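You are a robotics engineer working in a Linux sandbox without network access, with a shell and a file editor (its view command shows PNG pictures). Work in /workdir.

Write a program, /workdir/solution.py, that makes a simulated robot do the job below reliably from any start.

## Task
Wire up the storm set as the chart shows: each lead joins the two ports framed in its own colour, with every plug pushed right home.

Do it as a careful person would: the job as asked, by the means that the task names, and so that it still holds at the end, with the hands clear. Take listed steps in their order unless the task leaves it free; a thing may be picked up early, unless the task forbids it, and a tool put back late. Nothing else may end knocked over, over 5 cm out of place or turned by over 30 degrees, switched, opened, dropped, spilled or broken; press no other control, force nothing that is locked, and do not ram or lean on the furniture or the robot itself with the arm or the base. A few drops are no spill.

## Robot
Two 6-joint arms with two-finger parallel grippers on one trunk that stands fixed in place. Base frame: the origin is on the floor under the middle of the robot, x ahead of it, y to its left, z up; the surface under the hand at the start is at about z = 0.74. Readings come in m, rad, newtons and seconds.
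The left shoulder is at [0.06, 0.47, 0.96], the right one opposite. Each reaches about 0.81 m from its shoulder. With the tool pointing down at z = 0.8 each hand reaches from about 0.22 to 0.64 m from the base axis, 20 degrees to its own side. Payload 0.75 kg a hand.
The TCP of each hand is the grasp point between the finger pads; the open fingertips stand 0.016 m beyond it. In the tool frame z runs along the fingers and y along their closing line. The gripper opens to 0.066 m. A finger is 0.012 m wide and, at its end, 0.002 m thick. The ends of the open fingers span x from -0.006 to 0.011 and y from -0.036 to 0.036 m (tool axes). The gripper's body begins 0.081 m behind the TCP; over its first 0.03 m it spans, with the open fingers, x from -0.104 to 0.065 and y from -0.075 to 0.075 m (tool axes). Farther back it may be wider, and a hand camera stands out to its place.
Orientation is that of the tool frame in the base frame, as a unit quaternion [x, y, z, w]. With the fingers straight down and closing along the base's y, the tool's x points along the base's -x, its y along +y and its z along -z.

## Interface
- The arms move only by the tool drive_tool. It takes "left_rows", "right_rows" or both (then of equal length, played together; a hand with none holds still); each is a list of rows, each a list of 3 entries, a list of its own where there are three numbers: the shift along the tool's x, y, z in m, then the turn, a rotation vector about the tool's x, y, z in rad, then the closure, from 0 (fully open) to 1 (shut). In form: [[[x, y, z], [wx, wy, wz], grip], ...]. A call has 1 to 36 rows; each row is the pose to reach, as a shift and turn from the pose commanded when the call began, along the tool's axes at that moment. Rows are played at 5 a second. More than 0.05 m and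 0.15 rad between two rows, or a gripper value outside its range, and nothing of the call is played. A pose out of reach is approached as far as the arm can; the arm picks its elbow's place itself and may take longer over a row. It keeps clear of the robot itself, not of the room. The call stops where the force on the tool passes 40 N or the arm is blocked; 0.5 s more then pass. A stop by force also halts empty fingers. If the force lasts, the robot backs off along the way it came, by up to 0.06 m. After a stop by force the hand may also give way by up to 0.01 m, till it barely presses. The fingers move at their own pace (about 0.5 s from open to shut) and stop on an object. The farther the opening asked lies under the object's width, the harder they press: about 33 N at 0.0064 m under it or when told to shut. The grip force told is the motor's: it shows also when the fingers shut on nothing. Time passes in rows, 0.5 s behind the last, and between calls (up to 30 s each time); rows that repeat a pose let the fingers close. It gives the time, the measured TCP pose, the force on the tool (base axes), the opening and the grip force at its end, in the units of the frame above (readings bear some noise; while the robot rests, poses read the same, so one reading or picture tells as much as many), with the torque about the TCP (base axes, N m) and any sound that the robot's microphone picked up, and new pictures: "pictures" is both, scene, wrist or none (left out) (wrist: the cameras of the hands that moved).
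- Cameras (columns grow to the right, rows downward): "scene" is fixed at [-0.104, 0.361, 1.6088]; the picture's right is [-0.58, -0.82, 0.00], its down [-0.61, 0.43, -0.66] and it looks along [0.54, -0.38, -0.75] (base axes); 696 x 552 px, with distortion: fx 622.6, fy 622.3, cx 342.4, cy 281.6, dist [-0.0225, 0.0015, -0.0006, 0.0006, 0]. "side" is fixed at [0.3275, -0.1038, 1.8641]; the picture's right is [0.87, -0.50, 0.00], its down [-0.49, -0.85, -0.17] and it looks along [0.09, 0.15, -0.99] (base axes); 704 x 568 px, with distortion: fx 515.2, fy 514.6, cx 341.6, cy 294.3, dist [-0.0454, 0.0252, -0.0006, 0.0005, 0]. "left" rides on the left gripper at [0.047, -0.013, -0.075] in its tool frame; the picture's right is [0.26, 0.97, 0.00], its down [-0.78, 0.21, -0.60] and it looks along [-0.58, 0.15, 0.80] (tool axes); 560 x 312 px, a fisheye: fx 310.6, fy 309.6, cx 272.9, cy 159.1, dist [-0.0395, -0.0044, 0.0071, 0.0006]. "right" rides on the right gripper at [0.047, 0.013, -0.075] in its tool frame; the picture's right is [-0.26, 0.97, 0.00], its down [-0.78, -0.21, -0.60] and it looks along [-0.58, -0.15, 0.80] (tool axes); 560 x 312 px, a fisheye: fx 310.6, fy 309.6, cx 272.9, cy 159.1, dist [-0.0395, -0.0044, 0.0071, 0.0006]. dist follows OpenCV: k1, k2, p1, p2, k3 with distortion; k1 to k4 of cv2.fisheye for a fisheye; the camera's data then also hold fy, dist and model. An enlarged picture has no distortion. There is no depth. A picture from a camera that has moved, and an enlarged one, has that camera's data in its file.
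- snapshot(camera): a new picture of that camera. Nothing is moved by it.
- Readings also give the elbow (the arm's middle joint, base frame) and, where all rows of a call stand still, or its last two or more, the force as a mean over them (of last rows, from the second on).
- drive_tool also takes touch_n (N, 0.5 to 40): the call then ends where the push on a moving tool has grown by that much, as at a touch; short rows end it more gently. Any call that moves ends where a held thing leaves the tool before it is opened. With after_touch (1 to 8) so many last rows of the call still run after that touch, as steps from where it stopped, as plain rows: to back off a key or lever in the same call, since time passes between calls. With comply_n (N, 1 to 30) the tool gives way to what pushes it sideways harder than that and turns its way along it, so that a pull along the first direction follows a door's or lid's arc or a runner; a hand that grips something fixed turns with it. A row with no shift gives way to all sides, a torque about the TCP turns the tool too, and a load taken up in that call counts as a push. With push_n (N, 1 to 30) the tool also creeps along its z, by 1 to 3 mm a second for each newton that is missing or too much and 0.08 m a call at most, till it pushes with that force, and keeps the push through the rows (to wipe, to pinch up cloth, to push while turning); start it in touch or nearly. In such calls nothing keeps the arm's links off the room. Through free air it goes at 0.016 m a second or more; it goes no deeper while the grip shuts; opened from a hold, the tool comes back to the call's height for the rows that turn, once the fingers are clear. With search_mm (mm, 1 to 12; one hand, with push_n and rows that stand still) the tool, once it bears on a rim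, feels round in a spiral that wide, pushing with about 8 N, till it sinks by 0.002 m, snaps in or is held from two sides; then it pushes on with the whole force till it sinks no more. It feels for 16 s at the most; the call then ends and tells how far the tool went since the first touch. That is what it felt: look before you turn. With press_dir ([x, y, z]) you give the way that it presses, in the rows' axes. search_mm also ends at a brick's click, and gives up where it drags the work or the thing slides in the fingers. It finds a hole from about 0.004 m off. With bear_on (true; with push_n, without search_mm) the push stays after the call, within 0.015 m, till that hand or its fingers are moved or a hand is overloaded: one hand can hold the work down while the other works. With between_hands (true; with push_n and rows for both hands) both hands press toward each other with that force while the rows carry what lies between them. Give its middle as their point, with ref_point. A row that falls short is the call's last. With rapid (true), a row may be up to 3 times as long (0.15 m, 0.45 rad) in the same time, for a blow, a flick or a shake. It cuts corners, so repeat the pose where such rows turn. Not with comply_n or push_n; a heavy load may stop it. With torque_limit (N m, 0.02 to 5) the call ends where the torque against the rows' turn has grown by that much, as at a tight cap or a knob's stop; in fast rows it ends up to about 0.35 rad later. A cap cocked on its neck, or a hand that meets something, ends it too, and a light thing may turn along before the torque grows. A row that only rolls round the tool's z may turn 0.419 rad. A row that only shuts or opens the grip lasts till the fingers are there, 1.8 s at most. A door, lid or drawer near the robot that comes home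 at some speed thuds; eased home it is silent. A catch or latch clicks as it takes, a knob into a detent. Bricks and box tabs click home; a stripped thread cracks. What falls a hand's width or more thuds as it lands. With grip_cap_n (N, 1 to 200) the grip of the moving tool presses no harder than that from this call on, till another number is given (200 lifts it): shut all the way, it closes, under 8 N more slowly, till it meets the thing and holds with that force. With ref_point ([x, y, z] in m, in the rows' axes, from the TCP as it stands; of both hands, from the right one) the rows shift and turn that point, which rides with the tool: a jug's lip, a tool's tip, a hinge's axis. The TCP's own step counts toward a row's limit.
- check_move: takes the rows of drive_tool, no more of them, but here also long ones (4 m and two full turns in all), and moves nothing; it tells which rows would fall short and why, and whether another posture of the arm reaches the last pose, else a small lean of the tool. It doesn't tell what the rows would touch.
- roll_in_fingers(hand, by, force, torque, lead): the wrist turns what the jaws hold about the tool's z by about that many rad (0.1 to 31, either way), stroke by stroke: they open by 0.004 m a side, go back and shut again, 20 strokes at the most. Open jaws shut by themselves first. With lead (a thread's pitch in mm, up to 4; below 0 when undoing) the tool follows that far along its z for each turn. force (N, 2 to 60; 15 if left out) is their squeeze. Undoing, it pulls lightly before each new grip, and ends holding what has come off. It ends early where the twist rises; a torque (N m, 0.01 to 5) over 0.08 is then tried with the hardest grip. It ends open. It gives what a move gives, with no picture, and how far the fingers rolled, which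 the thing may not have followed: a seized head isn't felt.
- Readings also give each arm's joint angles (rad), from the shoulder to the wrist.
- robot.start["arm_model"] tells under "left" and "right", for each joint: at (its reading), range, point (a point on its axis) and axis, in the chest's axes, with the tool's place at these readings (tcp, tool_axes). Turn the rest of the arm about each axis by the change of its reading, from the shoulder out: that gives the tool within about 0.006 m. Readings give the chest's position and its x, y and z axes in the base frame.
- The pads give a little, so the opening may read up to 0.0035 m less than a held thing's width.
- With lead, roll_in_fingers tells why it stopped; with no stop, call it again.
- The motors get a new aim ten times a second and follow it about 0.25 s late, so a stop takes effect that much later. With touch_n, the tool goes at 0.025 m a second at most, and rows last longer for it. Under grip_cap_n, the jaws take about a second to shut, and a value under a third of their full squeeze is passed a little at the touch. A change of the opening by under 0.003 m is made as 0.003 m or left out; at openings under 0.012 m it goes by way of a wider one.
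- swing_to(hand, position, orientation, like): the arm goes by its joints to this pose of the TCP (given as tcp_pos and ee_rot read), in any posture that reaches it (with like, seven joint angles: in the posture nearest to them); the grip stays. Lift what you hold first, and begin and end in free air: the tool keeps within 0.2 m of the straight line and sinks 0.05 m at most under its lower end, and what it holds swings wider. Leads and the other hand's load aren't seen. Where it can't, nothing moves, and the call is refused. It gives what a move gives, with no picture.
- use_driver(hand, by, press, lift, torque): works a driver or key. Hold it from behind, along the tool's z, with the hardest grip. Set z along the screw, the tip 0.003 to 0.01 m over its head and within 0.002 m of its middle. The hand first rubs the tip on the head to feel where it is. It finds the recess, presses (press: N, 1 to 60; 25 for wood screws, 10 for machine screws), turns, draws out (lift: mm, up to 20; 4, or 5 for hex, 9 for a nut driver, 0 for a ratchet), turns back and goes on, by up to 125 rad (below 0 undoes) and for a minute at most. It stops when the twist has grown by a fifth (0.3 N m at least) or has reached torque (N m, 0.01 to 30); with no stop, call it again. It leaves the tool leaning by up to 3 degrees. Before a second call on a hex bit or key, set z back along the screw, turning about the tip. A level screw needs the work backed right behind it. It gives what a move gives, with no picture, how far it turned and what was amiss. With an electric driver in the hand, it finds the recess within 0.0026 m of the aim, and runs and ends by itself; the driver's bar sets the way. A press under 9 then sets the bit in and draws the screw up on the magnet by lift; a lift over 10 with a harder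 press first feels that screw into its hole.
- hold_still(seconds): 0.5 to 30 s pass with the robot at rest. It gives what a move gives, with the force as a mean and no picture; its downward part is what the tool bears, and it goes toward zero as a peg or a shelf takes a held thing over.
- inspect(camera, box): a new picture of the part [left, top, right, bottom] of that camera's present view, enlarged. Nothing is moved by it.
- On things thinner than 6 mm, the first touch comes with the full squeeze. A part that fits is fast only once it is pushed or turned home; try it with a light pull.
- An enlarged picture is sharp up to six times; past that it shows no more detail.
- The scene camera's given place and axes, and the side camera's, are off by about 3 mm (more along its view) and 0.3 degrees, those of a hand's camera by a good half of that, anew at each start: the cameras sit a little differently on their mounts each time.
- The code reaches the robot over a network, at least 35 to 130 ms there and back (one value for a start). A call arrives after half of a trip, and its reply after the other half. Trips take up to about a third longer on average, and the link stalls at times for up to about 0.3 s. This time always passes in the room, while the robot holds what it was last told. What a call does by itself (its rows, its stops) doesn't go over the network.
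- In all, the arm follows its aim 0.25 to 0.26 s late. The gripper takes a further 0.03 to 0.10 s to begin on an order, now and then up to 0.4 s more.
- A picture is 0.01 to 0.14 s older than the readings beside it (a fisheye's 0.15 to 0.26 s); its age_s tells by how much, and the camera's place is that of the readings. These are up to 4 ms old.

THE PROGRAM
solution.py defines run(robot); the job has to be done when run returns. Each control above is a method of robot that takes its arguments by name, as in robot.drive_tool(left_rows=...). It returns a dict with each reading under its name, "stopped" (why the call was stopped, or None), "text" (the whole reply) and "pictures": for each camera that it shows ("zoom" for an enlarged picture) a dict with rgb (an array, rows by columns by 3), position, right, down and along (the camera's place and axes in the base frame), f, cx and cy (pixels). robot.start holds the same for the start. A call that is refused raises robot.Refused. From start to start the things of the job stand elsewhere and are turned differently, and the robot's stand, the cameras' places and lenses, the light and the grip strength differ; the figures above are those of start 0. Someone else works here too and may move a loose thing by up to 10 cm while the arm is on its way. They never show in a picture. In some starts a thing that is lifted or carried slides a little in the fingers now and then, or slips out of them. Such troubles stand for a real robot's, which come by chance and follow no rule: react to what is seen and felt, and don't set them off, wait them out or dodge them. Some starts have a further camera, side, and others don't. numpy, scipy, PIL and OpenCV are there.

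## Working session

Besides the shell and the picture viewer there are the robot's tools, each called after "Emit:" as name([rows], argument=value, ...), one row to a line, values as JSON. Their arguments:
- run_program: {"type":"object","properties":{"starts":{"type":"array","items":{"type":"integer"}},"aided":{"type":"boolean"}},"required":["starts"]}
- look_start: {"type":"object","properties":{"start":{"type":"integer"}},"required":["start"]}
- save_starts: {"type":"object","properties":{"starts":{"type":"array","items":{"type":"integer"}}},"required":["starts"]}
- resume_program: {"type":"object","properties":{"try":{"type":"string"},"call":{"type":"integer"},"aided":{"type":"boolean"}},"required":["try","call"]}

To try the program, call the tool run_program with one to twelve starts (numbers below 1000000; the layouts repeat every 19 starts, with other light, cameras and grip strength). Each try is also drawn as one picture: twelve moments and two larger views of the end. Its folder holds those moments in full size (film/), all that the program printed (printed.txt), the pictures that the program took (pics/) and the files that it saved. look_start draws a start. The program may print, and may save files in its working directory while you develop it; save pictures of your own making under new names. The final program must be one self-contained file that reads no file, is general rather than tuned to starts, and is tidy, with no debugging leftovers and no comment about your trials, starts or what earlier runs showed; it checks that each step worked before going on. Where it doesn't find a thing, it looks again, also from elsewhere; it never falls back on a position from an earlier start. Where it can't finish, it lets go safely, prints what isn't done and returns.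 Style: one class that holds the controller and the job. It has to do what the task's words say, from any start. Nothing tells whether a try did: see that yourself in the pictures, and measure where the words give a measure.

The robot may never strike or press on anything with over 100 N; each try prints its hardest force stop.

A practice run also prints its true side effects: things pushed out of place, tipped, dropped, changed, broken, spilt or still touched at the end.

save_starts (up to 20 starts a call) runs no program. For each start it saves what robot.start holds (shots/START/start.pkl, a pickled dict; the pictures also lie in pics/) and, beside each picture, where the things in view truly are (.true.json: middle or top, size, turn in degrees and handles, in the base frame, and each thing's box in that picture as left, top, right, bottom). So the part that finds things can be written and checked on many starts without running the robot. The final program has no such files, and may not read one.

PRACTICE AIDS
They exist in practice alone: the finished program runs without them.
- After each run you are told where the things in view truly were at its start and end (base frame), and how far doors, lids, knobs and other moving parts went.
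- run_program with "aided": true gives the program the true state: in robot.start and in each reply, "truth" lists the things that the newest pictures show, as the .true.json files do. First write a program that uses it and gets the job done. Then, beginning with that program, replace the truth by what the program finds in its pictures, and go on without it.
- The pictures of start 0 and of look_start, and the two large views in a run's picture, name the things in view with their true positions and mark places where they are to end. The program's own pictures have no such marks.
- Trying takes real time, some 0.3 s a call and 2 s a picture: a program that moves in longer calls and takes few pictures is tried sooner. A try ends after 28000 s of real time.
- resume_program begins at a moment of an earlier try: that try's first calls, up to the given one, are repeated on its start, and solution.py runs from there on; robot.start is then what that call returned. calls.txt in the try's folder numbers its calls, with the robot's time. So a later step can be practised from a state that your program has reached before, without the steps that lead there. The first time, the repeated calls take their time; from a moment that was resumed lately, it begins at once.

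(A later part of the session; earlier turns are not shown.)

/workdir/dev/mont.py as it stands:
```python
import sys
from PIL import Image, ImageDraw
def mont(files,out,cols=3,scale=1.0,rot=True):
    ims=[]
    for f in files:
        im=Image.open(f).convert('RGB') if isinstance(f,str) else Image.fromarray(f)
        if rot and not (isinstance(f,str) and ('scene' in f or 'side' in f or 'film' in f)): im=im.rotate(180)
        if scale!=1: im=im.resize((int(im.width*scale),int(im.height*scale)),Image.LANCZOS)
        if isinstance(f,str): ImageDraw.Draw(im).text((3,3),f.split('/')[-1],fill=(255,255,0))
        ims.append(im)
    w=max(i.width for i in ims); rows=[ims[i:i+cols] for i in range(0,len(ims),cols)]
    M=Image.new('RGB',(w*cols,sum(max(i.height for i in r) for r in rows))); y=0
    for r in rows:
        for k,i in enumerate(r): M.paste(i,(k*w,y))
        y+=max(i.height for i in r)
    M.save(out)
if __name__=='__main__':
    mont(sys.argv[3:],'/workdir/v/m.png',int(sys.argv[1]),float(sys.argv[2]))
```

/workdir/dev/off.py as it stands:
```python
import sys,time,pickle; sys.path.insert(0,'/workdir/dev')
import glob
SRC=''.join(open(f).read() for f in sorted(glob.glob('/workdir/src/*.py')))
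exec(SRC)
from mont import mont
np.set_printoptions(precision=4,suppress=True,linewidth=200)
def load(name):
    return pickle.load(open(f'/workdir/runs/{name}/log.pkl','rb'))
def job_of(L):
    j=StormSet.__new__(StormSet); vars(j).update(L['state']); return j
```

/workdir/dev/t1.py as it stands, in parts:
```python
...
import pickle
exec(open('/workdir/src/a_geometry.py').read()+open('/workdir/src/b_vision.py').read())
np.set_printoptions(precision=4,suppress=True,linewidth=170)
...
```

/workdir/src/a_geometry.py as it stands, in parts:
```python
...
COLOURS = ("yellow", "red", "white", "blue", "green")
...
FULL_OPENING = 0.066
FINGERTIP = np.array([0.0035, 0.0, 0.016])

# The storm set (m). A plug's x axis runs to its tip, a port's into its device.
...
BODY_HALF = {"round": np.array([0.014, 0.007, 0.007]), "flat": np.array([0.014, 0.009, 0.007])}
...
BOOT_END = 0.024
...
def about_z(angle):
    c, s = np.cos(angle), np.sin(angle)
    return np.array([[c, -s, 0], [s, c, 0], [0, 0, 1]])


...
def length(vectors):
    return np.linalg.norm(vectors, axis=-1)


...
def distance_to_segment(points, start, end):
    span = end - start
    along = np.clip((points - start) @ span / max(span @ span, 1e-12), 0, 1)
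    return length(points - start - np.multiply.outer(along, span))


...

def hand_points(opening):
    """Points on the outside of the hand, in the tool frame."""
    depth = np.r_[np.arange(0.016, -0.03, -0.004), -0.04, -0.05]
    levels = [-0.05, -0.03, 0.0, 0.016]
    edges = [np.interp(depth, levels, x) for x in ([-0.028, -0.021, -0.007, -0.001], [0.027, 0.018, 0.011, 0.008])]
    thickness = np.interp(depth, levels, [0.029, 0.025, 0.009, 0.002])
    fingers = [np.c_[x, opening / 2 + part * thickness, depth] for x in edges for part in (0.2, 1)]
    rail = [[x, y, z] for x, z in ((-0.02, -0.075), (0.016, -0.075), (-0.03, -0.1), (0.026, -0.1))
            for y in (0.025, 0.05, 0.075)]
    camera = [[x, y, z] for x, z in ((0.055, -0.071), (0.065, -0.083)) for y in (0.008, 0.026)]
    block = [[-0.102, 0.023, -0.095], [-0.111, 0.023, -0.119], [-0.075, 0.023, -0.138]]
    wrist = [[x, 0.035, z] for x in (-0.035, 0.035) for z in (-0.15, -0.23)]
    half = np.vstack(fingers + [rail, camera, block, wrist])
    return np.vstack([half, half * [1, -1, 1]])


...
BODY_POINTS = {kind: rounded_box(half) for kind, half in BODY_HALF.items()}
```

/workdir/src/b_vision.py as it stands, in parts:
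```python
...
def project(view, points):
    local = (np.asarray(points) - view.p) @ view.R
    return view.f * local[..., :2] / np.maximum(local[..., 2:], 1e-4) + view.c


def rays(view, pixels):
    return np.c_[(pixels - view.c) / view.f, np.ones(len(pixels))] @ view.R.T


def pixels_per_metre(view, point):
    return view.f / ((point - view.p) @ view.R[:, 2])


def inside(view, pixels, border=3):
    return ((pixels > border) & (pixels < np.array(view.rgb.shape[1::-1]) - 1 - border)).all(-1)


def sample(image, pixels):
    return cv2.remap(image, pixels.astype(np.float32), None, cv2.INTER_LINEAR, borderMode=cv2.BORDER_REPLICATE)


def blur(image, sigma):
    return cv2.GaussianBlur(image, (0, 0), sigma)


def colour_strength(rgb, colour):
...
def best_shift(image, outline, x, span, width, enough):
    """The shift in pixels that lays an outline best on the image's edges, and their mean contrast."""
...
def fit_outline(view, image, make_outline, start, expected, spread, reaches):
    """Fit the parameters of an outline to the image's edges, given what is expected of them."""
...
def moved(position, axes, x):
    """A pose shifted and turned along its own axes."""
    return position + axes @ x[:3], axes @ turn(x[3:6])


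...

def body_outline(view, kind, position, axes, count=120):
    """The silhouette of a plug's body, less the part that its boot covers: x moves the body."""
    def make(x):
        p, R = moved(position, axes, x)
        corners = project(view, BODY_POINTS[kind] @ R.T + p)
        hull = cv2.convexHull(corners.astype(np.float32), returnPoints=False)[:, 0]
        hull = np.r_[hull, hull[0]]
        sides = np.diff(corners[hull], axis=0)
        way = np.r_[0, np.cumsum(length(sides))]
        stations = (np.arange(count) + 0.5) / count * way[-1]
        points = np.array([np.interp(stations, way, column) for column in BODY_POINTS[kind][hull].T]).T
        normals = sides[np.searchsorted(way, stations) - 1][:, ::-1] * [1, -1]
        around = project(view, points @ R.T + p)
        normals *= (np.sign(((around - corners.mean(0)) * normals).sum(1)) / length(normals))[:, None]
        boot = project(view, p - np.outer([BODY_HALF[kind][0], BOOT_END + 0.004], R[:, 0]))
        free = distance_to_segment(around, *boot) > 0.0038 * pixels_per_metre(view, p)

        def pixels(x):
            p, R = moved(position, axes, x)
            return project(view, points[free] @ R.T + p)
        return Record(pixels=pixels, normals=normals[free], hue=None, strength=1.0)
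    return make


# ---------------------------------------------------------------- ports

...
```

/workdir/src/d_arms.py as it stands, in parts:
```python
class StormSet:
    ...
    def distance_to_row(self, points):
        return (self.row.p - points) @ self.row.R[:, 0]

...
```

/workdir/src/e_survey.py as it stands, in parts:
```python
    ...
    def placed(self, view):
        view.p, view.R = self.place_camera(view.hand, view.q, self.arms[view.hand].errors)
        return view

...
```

View /workdir/v/m.png

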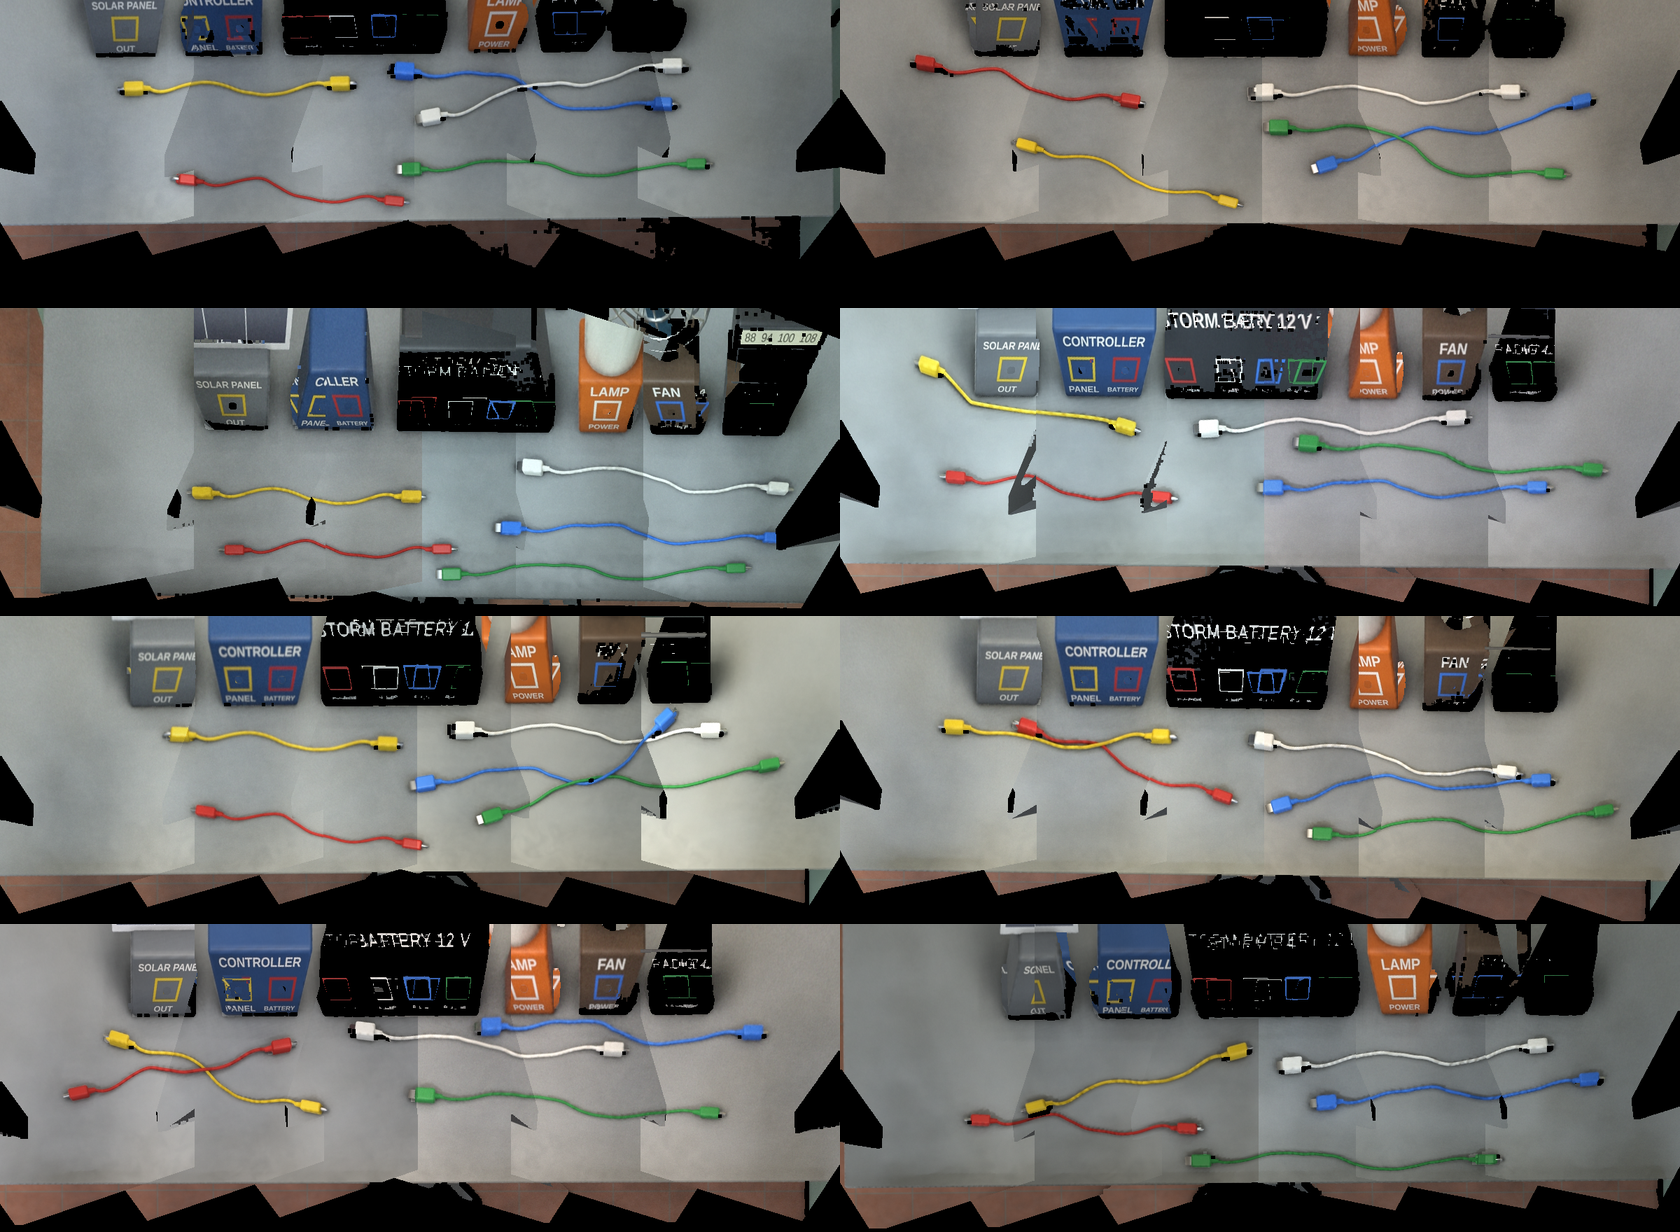

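View /workdir/v/m2.png

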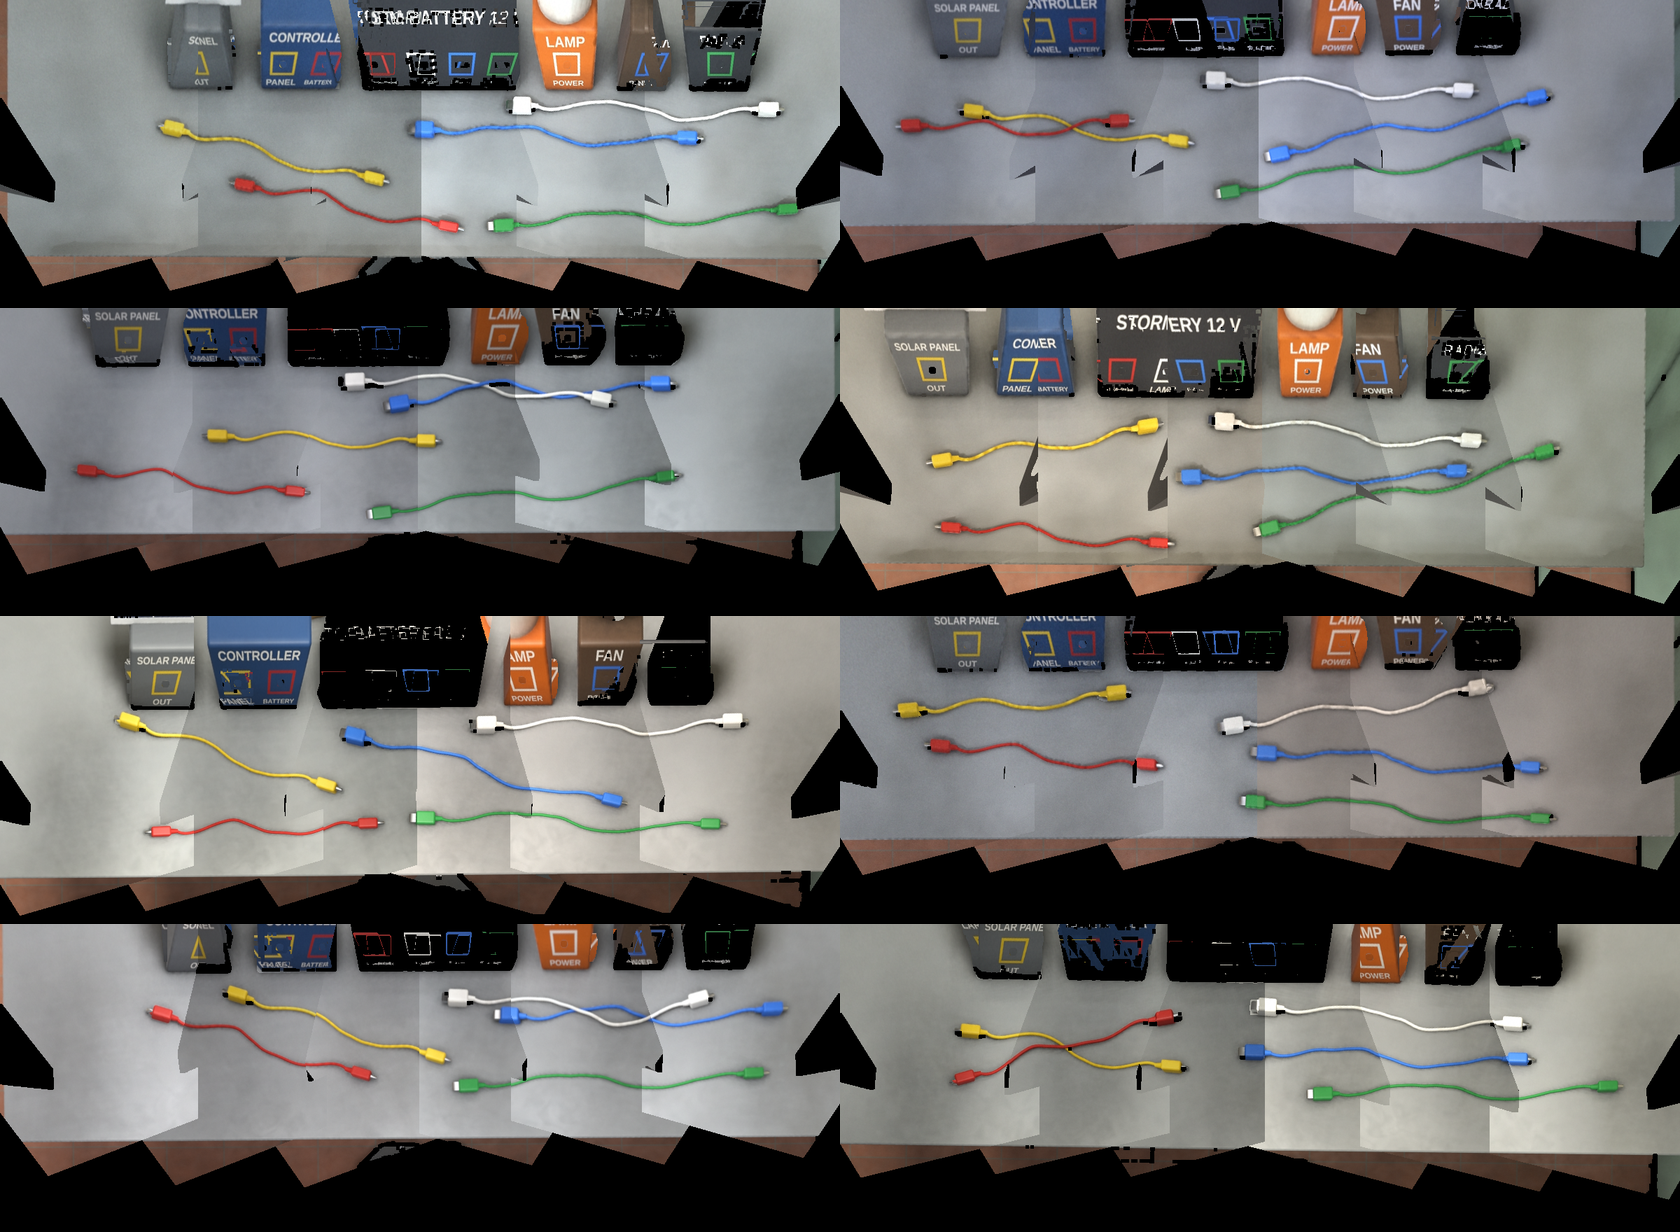

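```bash
cd /workdir; python3 - <<'EOF'
p='src/a_geometry.py'; s=open(p).read()
s=s.replace("""FINGERTIP = np.array([0.0035, 0.0, 0.016])
""","""FINGER_EDGE = np.array([[-0.0148, 0.0034, -0.025], [-0.0014, 0, 0.016], [0.009, 0, 0.016], [0.0132, 0.0093, -0.005]])
""")
s=s.replace("""def hand_points(opening):""","""def finger_edges(opening):
    \"\"\"The corners of both fingertips as a hand's camera sees them, in the tool frame.\"\"\"
    edge = FINGER_EDGE + [0, opening / 2, 0]
    return np.array([edge, edge * [1, -1, 1]])


def hand_points(opening):""")
s=s.replace("([-0.028, -0.021, -0.007, -0.001], [0.027, 0.018, 0.011, 0.008])","([-0.028, -0.021, -0.007, -0.0014], [0.027, 0.019, 0.012, 0.009])")
open(p,'w').write(s)

p='src/b_vision.py'; s=open(p).read()
old=s[s.index("def body_outline("):s.index("# ---------------------------------------------------------------- ports")]
new='''def finger_outline(view, mount):
    """The silhouette of the fingertips: x moves the camera on its mount."""
    def sides(x):
        p, R = moved(*mount, x)
        corners = project(Record(p=p, R=R, f=view.f, c=view.c), finger_edges(view.opening))
        return np.linspace(corners[:, :-1], corners[:, 1:], 20)[2:-2]

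    def make(x):
        points = sides(x)
        normals = (points[-1] - points[0])[..., ::-1] * [1, -1]
        outward = ((points[0] - points.mean((0, 2))[:, None]) * normals).sum(-1)
        normals = np.broadcast_to(normals * (np.sign(outward) / length(normals))[..., None], points.shape)
        return Record(pixels=lambda x: sides(x).reshape(-1, 2), normals=normals.reshape(-1, 2), hue=None, strength=1.0)
    return make


def body_outline(view, kind, position, axes, count=120):
    """The silhouette of a plug's body, less what its boot and the fingers hide: x moves the body."""
    def make(x):
        p, R = moved(position, axes, x)
        corners = project(view, BODY_POINTS[kind] @ R.T + p)
        hull = cv2.convexHull(corners.astype(np.float32), returnPoints=False)[:, 0]
        hull = np.r_[hull, hull[0]]
        sides = np.diff(corners[hull], axis=0)
        way = np.r_[0, np.cumsum(length(sides))]
        stations = (np.arange(count) + 0.5) / count * way[-1]
        points = np.array([np.interp(stations, way, column) for column in BODY_POINTS[kind][hull].T]).T
        normals = sides[np.searchsorted(way, stations) - 1][:, ::-1] * [1, -1]
        around = project(view, points @ R.T + p)
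        normals *= (np.sign(((around - corners.mean(0)) * normals).sum(1)) / length(normals))[:, None]
        boot = project(view, p - np.outer([BODY_HALF[kind][0], BOOT_END + 0.004], R[:, 0]))
        free = distance_to_segment(around, *boot) > 0.0038 * pixels_per_metre(view, p)

        def pixels(x):
            p, R = moved(position, axes, x)
            return project(view, points[free] @ R.T + p)
        return Record(pixels=pixels, normals=normals[free], hue=None, strength=1.0)
    return make


'''
s=s.replace(old,new)
open(p,'w').write(s)
EOF
cat > src/c_plugs.py <<'EOF'


# ---------------------------------------------------------------- plugs

UNSEEN, BARE, OTHER = -1, len(COLOURS), len(COLOURS) + 1
MAP_PITCH = 0.0015


def finger_mask(view, mount):
    """The pixels that the fingers fill."""
    mask = np.zeros(view.rgb.shape[:2], np.uint8)
    for a, b, c, d in project(Record(p=mount[0], R=mount[1], f=view.f, c=view.c), finger_edges(view.opening)):
        cv2.fillConvexPoly(mask, np.array([b + 12 * (a - b), b, c, c + 12 * (d - c)], np.int32), 1)
    return cv2.dilate(mask, np.ones((9, 9), np.uint8))


def label_table(view, grid, hidden):
    """What a picture shows at each point of a grid on the table: a lead's colour, bare table or other."""
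    pixels = project(view, grid)
    seen = inside(view, pixels) & (sample(hidden, pixels) == 0)
    if seen.sum() < 1000:
        return np.full(seen.shape, UNSEEN)
    rgb = sample(view.rgb, pixels) + np.float32(1)
    greys = rgb[seen & (rgb.min(-1) > 0.7 * rgb.max(-1)) & (rgb.min(-1) > 60)]
    rgb /= np.median(greys, 0) if len(greys) else 150
    r, g, b = np.moveaxis(rgb, -1, 0)
    brightness, grey = rgb.mean(-1), rgb.min(-1) > 0.82 * rgb.max(-1)
    bare = seen & grey & (brightness > 0.6)
    for _ in range(2):
        weight = bare.astype(np.float32)
        around = blur(brightness * weight, 0.014 / MAP_PITCH) / (blur(weight, 0.014 / MAP_PITCH) + 1e-6)
        white = grey & (brightness > 1.1 * around) & (brightness > 0.85)
        bare &= ~white
    masks = {"yellow": (b < 0.62 * g) & (g > 0.72 * r) & (g < 1.1 * r), "red": np.maximum(g, b) < 0.58 * r,
             "white": white, "blue": (r < 0.68 * b) & (g < 0.9 * b), "green": (r < 0.72 * g) & (b < 0.85 * g)}
    return np.select([~seen] + [masks[colour] for colour in COLOURS] + [bare], [UNSEEN, *range(BARE + 1)], OTHER)


def plug_image(view, colour):
    """The picture as one value that is high on a plug of this colour."""
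    return blur(colour_strength(view.rgb, colour), 0.8)


def fit_body(view, image, kind, position, axes, spread, reach):
    """The pose of a plug's body that lies within `reach` of the given one."""
    reaches = pixels_per_metre(view, position) * np.geomspace(reach, 0.0006, 5)
    fit = fit_outline(view, image, body_outline(view, kind, position, axes), np.zeros(6), np.zeros(6), spread, reaches)
    if fit:
        p, R = moved(position, axes, fit.x)
        return Record(kind=kind, p=p, R=R, share=fit.share, noise=fit.noise / pixels_per_metre(view, p))


def lying_plug(view, image, position, cord_at):
    """The plug that lies on the table about here; `cord_at` tells which points have its colour."""
    scale, found = pixels_per_metre(view, position), []
    for kind in BODY_HALF:
        trials = []
        for yaw in np.arange(0, np.pi, np.pi / 14):
            outline = body_outline(view, kind, position, about_z(yaw), 60)(np.zeros(6))
            shift, contrast = best_shift(image, outline, np.zeros(6), 0.003 * scale, 0.001 * scale, 25)
            trials.append((contrast, yaw, shift))
        _, yaw, shift = max(trials, key=lambda trial: trial[0])
        sight = rays(view, project(view, position)[None] + shift)[0]
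        centre = view.p + sight * (position[2] - view.p[2]) / sight[2]
        fan = np.array([[[-way, way * spread, -0.08 * way] for spread in np.linspace(-1, 1, 13) * (way - 0.014) * 25]
                        for way in np.linspace(0.018, 0.042, 9)])
        cords = [cord_at(centre + fan @ about_z(yaw + half).T).any(1).mean() for half in (0, np.pi)]
        if max(cords) - min(cords) > 0.3:
            found.append(fit_body(view, image, kind, centre, about_z(yaw + np.pi * np.argmax(cords)),
                                  [0.003, 0.003, 0.001, 0.02, 0.03, 0.2], 0.002))
    return max(filter(None, found), key=lambda plug: plug.share - plug.noise / 0.001, default=None)


def find_plugs(view, grid, labels):
    """The plugs that lie in a picture, given its map of the table."""
    plugs = []
    for index, colour in enumerate(COLOURS):
        mask = (labels == index).astype(np.uint8)
        core = cv2.distanceTransform(cv2.morphologyEx(mask, cv2.MORPH_CLOSE, np.ones((3, 3))), cv2.DIST_L2, 5)
        _, _, sizes, centres = cv2.connectedComponentsWithStats((core * MAP_PITCH > 0.0055).astype(np.uint8))
        image = plug_image(view, colour)
        for area, (column, row) in zip(sizes[1:, cv2.CC_STAT_AREA] * MAP_PITCH ** 2, centres[1:]):
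            if 10e-6 < area < 800e-6:
                plug = lying_plug(view, image, grid[round(row), round(column)], lambda p: mask[map_cells(grid, p)] > 0)
                if plug and plug.share > 0.6:
                    plug.colour = colour
                    plugs.append(plug)
    return plugs


def map_cells(grid, points):
    cells = np.rint((points[..., :2] - grid[0, 0, :2]) / MAP_PITCH).astype(int)
    return tuple(np.moveaxis(np.clip(cells, 0, np.array(grid.shape[:2]) - 1), -1, 0))
EOF
cat > dev/t8.py <<'EOF'
exec(open('/workdir/dev/off.py').read())
import os
runs=[os.path.basename(d) for d in sorted(glob.glob('/workdir/runs/01[01]_start*'))]
PAL=np.array([[240,210,0],[220,0,0],[255,255,255],[0,80,255],[0,170,0],[110,110,110],[60,30,60],[0,0,0]],np.uint8)
ims=[]; E={}
for r in runs:
    L=load(r); j=job_of(L); vs=[j.placed(v) for v in L['views'] if v.tag=='sweep']
    T={(t['name'],tuple(t['centre'])):t for v in L['views'] for t in v.truth or [] if 'plug' in t['name']}
    x,y=np.meshgrid(np.arange(0.15,j.row.p[0]+0.1,MAP_PITCH),np.arange(-0.7,0.7,MAP_PITCH),indexing='ij'); G=np.stack([x,y,0*x+j.table+0.007],-1)
    ys=[p.p[1] for p in j.ports]; wall=(j.distance_to_row(G)<0)&(y<max(ys)+0.05)&(y>min(ys)-0.05)
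    M=np.full(x.shape,-1); got={k:[] for k in T}; t0=time.time()
    for v in vs:
        arm=j.arms[v.hand]; lab=label_table(v,G,finger_mask(v,moved(*arm.mount,arm.errors[6:]))); lab[wall]=OTHER
        M=np.where(lab!=UNSEEN,lab,M)
        for p in find_plugs(v,G,lab):
            k=min(T,key=lambda k:length(np.array(k[1])[:2]-p.p[:2])); d=p.p-k[1]; dy=(np.degrees(np.arctan2(p.R[1,0],p.R[0,0]))-T[k]['yaw']-90+180)%360-180
            ok=length(d[:2])<0.012 and k[0].startswith(p.colour+' '+p.kind) and abs(dy)<8
            if ok: got[k].append(p); E.setdefault(p.colour,[]).append([*(d*1e3),dy,p.share,p.noise*1e3])
            else: print('  BAD',r,v.hand,p.colour,p.kind,p.p,'near',k[0],(d*1e3).round(),round(dy),'share %.2f noise %.2f'%(p.share,p.noise*1e3))
    print(r,'%.1fs'%(time.time()-t0),len(T),[len(g) for g in got.values()],[k for k,g in got.items() if not g])
    ims.append(PAL[M][::-1,::-1].copy())
for c,e in E.items(): e=np.array(e); print(c,len(e),'mean',e.mean(0).round(2),'std',e.std(0).round(2),'min share',e[:,4].min(),'max noise',e[:,5].max())
mont(ims[:12],'/workdir/v/m.png',2,0.9,rot=False)
EOF
python3 dev/t8.py
```

```text
010_start0 1.4s 10 [2, 1, 2, 2, 1, 2, 2, 1, 2, 1] []
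010_start2 1.1s 10 [1, 2, 1, 2, 2, 2, 1, 1, 1, 2] []
010_start5 0.9s 10 [1, 2, 1, 2, 2, 1, 1, 0, 1, 1] [('blue round plug', (0.275, -0.506, 0.747))]
010_start7 1.0s 10 [1, 2, 1, 0, 1, 1, 1, 1, 1, 1] [('red round plug', (0.328, 0.14, 0.747))]
011_start1 1.0s 10 [1, 1, 1, 2, 1, 1, 1, 2, 1, 1] []
011_start10 1.0s 10 [1, 2, 1, 1, 2, 1, 1, 1, 1, 1] []
011_start11 0.9s 10 [2, 1, 1, 2, 1, 1, 1, 1, 1, 1] []
011_start12 0.9s 10 [1, 1, 1, 1, 1, 1, 1, 1, 1, 2] []
011_start13 1.0s 10 [2, 1, 1, 2, 2, 1, 2, 2, 2, 1] []
011_start14 1.5s 10 [1, 1, 1, 1, 1, 1, 1, 2, 2, 1] []
011_start17 1.0s 10 [1, 2, 1, 1, 1, 1, 2, 2, 2, 1] []
011_start3 1.0s 10 [1, 2, 1, 2, 1, 1, 1, 1, 2, 1] []
011_start4 1.0s 10 [2, 1, 2, 2, 1, 1, 1, 1, 1, 2] []
011_start6 1.0s 10 [1, 2, 1, 0, 1, 1, 1, 0, 2, 1] [('red round plug', (0.386, 0.159, 0.747)), ('blue round plug', (0.38, -0.388, 0.747))]
  BAD 011_start8 left yellow round [ 0.4139 -0.0149  0.7511] near yellow round plug [15.  9.  4.] 2 share 0.62 noise 0.13
  BAD 011_start8 left red round [0.3875 0.0844 0.7483] near red round plug [14.  0.  1.] -1 share 0.86 noise 0.13
  BAD 011_start8 left green flat [ 0.3699 -0.0701  0.7489] near green flat plug [14.  1.  2.] 2 share 0.63 noise 0.22
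  BAD 011_start8 right white round [ 0.493  -0.3975  0.7506] near white round plug [16.  2.  4.] 1 share 1.00 noise 0.14
  BAD 011_start8 right blue round [ 0.4787 -0.5022  0.751 ] near blue round plug [16.  2.  4.] 1 share 1.00 noise 0.15
  BAD 011_start8 right green round [ 0.3885 -0.4764  0.7466] near green round plug [16.  1. -0.] 1 share 1.00 noise 0.13
  BAD 011_start8 right yellow round [ 0.4124 -0.0214  0.749 ] near yellow round plug [13.  3.  2.] 2 share 0.94 noise 0.13
  BAD 011_start8 right white flat [ 0.4946 -0.0537  0.7508] near white flat plug [14.  3.  4.] 2 share 1.00 noise 0.14
  BAD 011_start8 right blue flat [ 0.4699 -0.1277  0.7507] near blue flat plug [14.  3.  4.] 2 share 0.85 noise 0.14
  BAD 011_start8 right green flat [ 0.3705 -0.0694  0.7469] near green flat plug [15.  2. -0.] 0 share 1.00 noise 0.22
011_start8 1.1s 10 [1, 0, 2, 0, 0, 0, 0, 0, 0, 0] [('yellow round plug', (0.399, -0.024, 0.747)), ('red round plug', (0.374, 0.084, 0.747)), ('white flat plug', (0.481, -0.057, 0.747)), ('white round plug', (0.477, -0.4, 0.747)), ('blue flat plug', (0.456, -0.131, 0.747)), ('blue round plug', (0.463, -0.504, 0.747)), ('green flat plug', (0.356, -0.071, 0.747)), ('green round plug', (0.372, -0.477, 0.747))]
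011_start9 1.0s 10 [1, 1, 1, 1, 2, 1, 1, 1, 1, 1] []
yellow 42 mean [ 1.47  0.87 -0.04 -0.78  0.95  0.14] std [2.96 3.2  2.04 1.19 0.07 0.01] min share 0.7 max noise 0.16834597753290625
red 40 mean [ 1.81  1.14 -0.82 -0.39  0.96  0.13] std [3.31 2.68 1.95 1.05 0.06 0.03] min share 0.7981651376146789 max noise 0.24588851230481298
blue 35 mean [1.05 1.05 0.61 0.57 0.96 0.14] std [3.21 2.89 1.78 1.38 0.07 0.01] min share 0.7272727272727273 max noise 0.15863802183254339
green 39 mean [ 1.1   0.76 -1.55  0.36  0.92  0.13] std [3.42 2.62 2.04 0.71 0.12 0.02] min share 0.6363636363636364 max noise 0.19286433624336508
white 37 mean [0.53 0.81 1.27 0.11 0.96 0.15] std [3.48 3.08 2.23 0.95 0.06 0.01] min share 0.7545454545454545 max noise 0.1607085084651347
```

View /workdir/v/m.png

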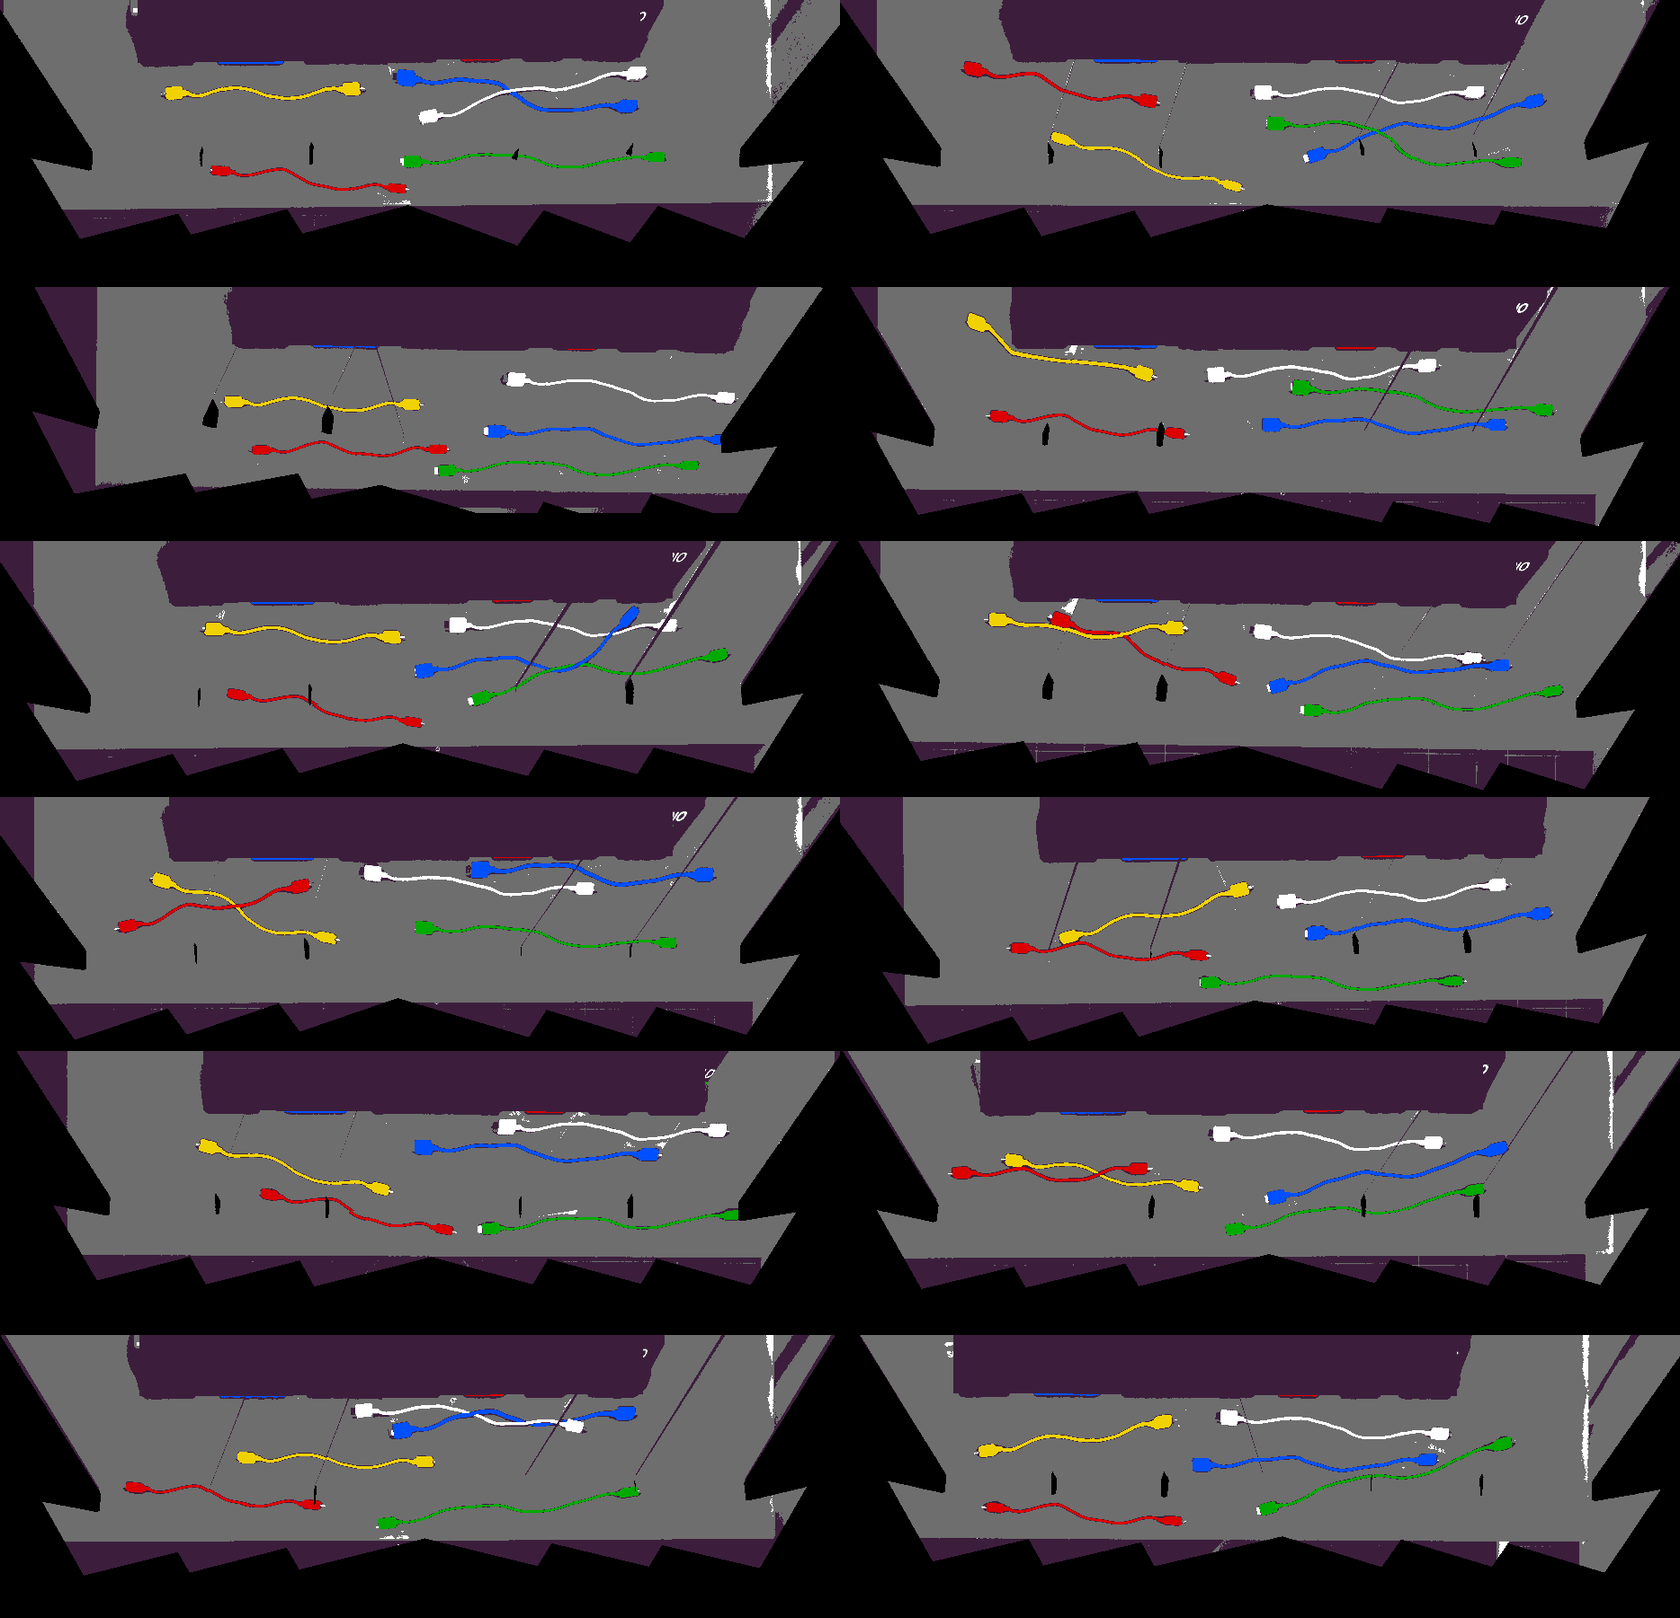

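```bash
cd /workdir; tail -n 75 runs/008_start0/solution.py; cat runs/008_start0/printed.txt | tail -40
```

```text
import sys; sys.path.insert(0,'/workdir/dev')
from head import *
from ctl import *
def run(robot):
    b=C(robot); h='left'; b.grip[h]=1.0
    F,port=reference(); x=np.array([0.0015,0.0002,0.013,rad(29.8),0,0.01])
    try:
        b.swing(h,[0.465,0.25,0.805],hand_R(0,rad(30))); b.move(h,hold=1)
        port=(np.array([0.5227,0.2538,0.7796]),port[1])
        def look():
            nonlocal x,port,off,Rin
            x,port,tip,Rb,(pt,Rt)=measure(b,h,F,port,x)
            pm,Rm=b.pose(h); off=Rm.T@(tip-pm); Rin=Rm.T@Rb
        def aim(d):
            R=port[1]@Rin.T; return port[0]+port[1][:,0]*d-R@off,R
        def err():
            pm,Rm=b.pose(h); e=(pm+Rm@off-port[0])@port[1]; print('      tip by readings',(e*1e3).round(2)); return e
        off=Rin=None
        look()
        b.go(h,*aim(-0.018),hold=1); err(); look()
        b.go(h,*aim(-0.010),hold=1); err(); look()
        b.go(h,*aim(-0.005)); err()
        b.go(h,*aim(-0.002)); err()
        b.go(h,*aim(0.001),learn=0); err()
        b.go(h,*aim(0.004),learn=0,hold=1); err(); look(); b.zoom('right',[300,195],50)
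        for f in (0,4,8,12,16,20,25):
            e=err(); o=b.go(h,*aim(e[0]+0.003),learn=0,hold=1,force=port[1][:,0]*f)
        err(); print(o['text']); look(); b.zoom('right',[300,195],50)
    finally: b.save()
      tip by readings [ 2.83 -0.82 -0.43]
   tip-port [2.41 0.12 0.17] ang [ 0.28 -0.92 -0.16] | hand [ 1.41  0.25 13.23] [28.22  0.26  0.49] sg 0.43 | port [0.5228 0.2522 0.78  ] [-0.53  0.13  1.54] 506
      tip by readings [2.41 0.12 0.17]
   go err [-2.  -0.1  0. ] [-2. -1.  2.] bias [-2.  6. -1.  3.  2. -1.] F [-12.3, 5.5, 6.0]  
      tip by readings [ 3.44 -0.07  0.06]
   go err [-0.4  0.   0.1] [-6.  0. -1.] bias [-2.  6. -1.  3.  2. -1.] F [-17.3, 0.5, 5.8]  
      tip by readings [ 6.02 -0.06  0.11]
   go err [1.5 0.2 0. ] [-9. -3.  4.] bias [-2.  6. -1.  3.  2. -1.] F [-22.6, -1.5, 7.0]  ['heard: snap']
      tip by readings [10.57  0.13  0.12]
   go err [-0.6 -0.1 -0.9] [-16.   2.   6.] bias [-2.  6. -1.  3.  2. -1.] F [-36.5, -1.6, 7.6]  
      tip by readings [12.9  -0.04 -0.94]
   go err [ 1.3 -0.  -1.5] [-15.   0.   3.] bias [-2.  6. -1.  3.  2. -1.] F [-39.2, -1.3, 5.5]  
      tip by readings [17.23 -0.14 -1.47]
   go err [ 0.3 -0.1 -1.4] [-17.   0.   4.] bias [-2.  6. -1.  3.  2. -1.] F [-6.7, 2.9, 8.3] stopped in row 2 (left hand): the force on the tool passed its limit at 40 N (the readings are from after the stop); the commanded pose is now the measured one 
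      tip by readings [20.52 -0.22 -1.47]
   go err [-2.8 -0.1 -1.4] [-19.   0.   2.] bias [-2.  6. -1.  3.  2. -1.] F [-21.3, -0.2, 7.4]  
      tip by readings [20.73 -0.21 -1.47]
time_s: 32.1
left_tcp_pos: [0.5156, 0.2517, 0.7897]
left_ee_rot: [-0.016, 0.97, -0.015, 0.242]
left_contact_force: [-21.3, -0.2, 7.4]
left_torque: [0.15, 0.19, 0.1]
left_gripper_width: 0.0127
left_gripper_force: 32.9
left_joint angles: [0.534, 0.567, 0.0, 1.805, -0.607, 0.396, 1.086]
left_elbow: [0.2421, 0.3621, 1.181]
right_tcp_pos: [0.4161, 0.0473, 0.7902]
right_ee_rot: [-0.595, 0.711, 0.246, 0.283]
right_contact_force: [-1.5, -2.5, 0.2]
right_torque: [0.03, -0.07, -0.1]
right_gripper_width: 0.0659
right_gripper_force: 0.0
right_joint angles: [0.85, 0.852, 0.0, 1.356, 1.016, 0.45, -1.377]
right_elbow: [0.2349, -0.271, 1.1129]
left joints allow a turn about the tool's z of: [4.189, -1.92]
chest position: [-0.0005, -0.0, 0.96]
chest axes: [[1.0, 0.0, 0.0006], [0.0, 1.0, 0.0001], [-0.0006, -0.0001, 1.0]]
stops so far: 1, the hardest at 40 N
   tip-port [ 9.78 -0.5   0.66] ang [-0.4  -0.86 -1.11] | hand [ 9.76 -0.07  6.61] [27.32 -1.    1.06] sg 0.36 | port [0.5234 0.2518 0.7797] [-0.6   0.13  1.5 ] 533
real 56.59018564224243
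```

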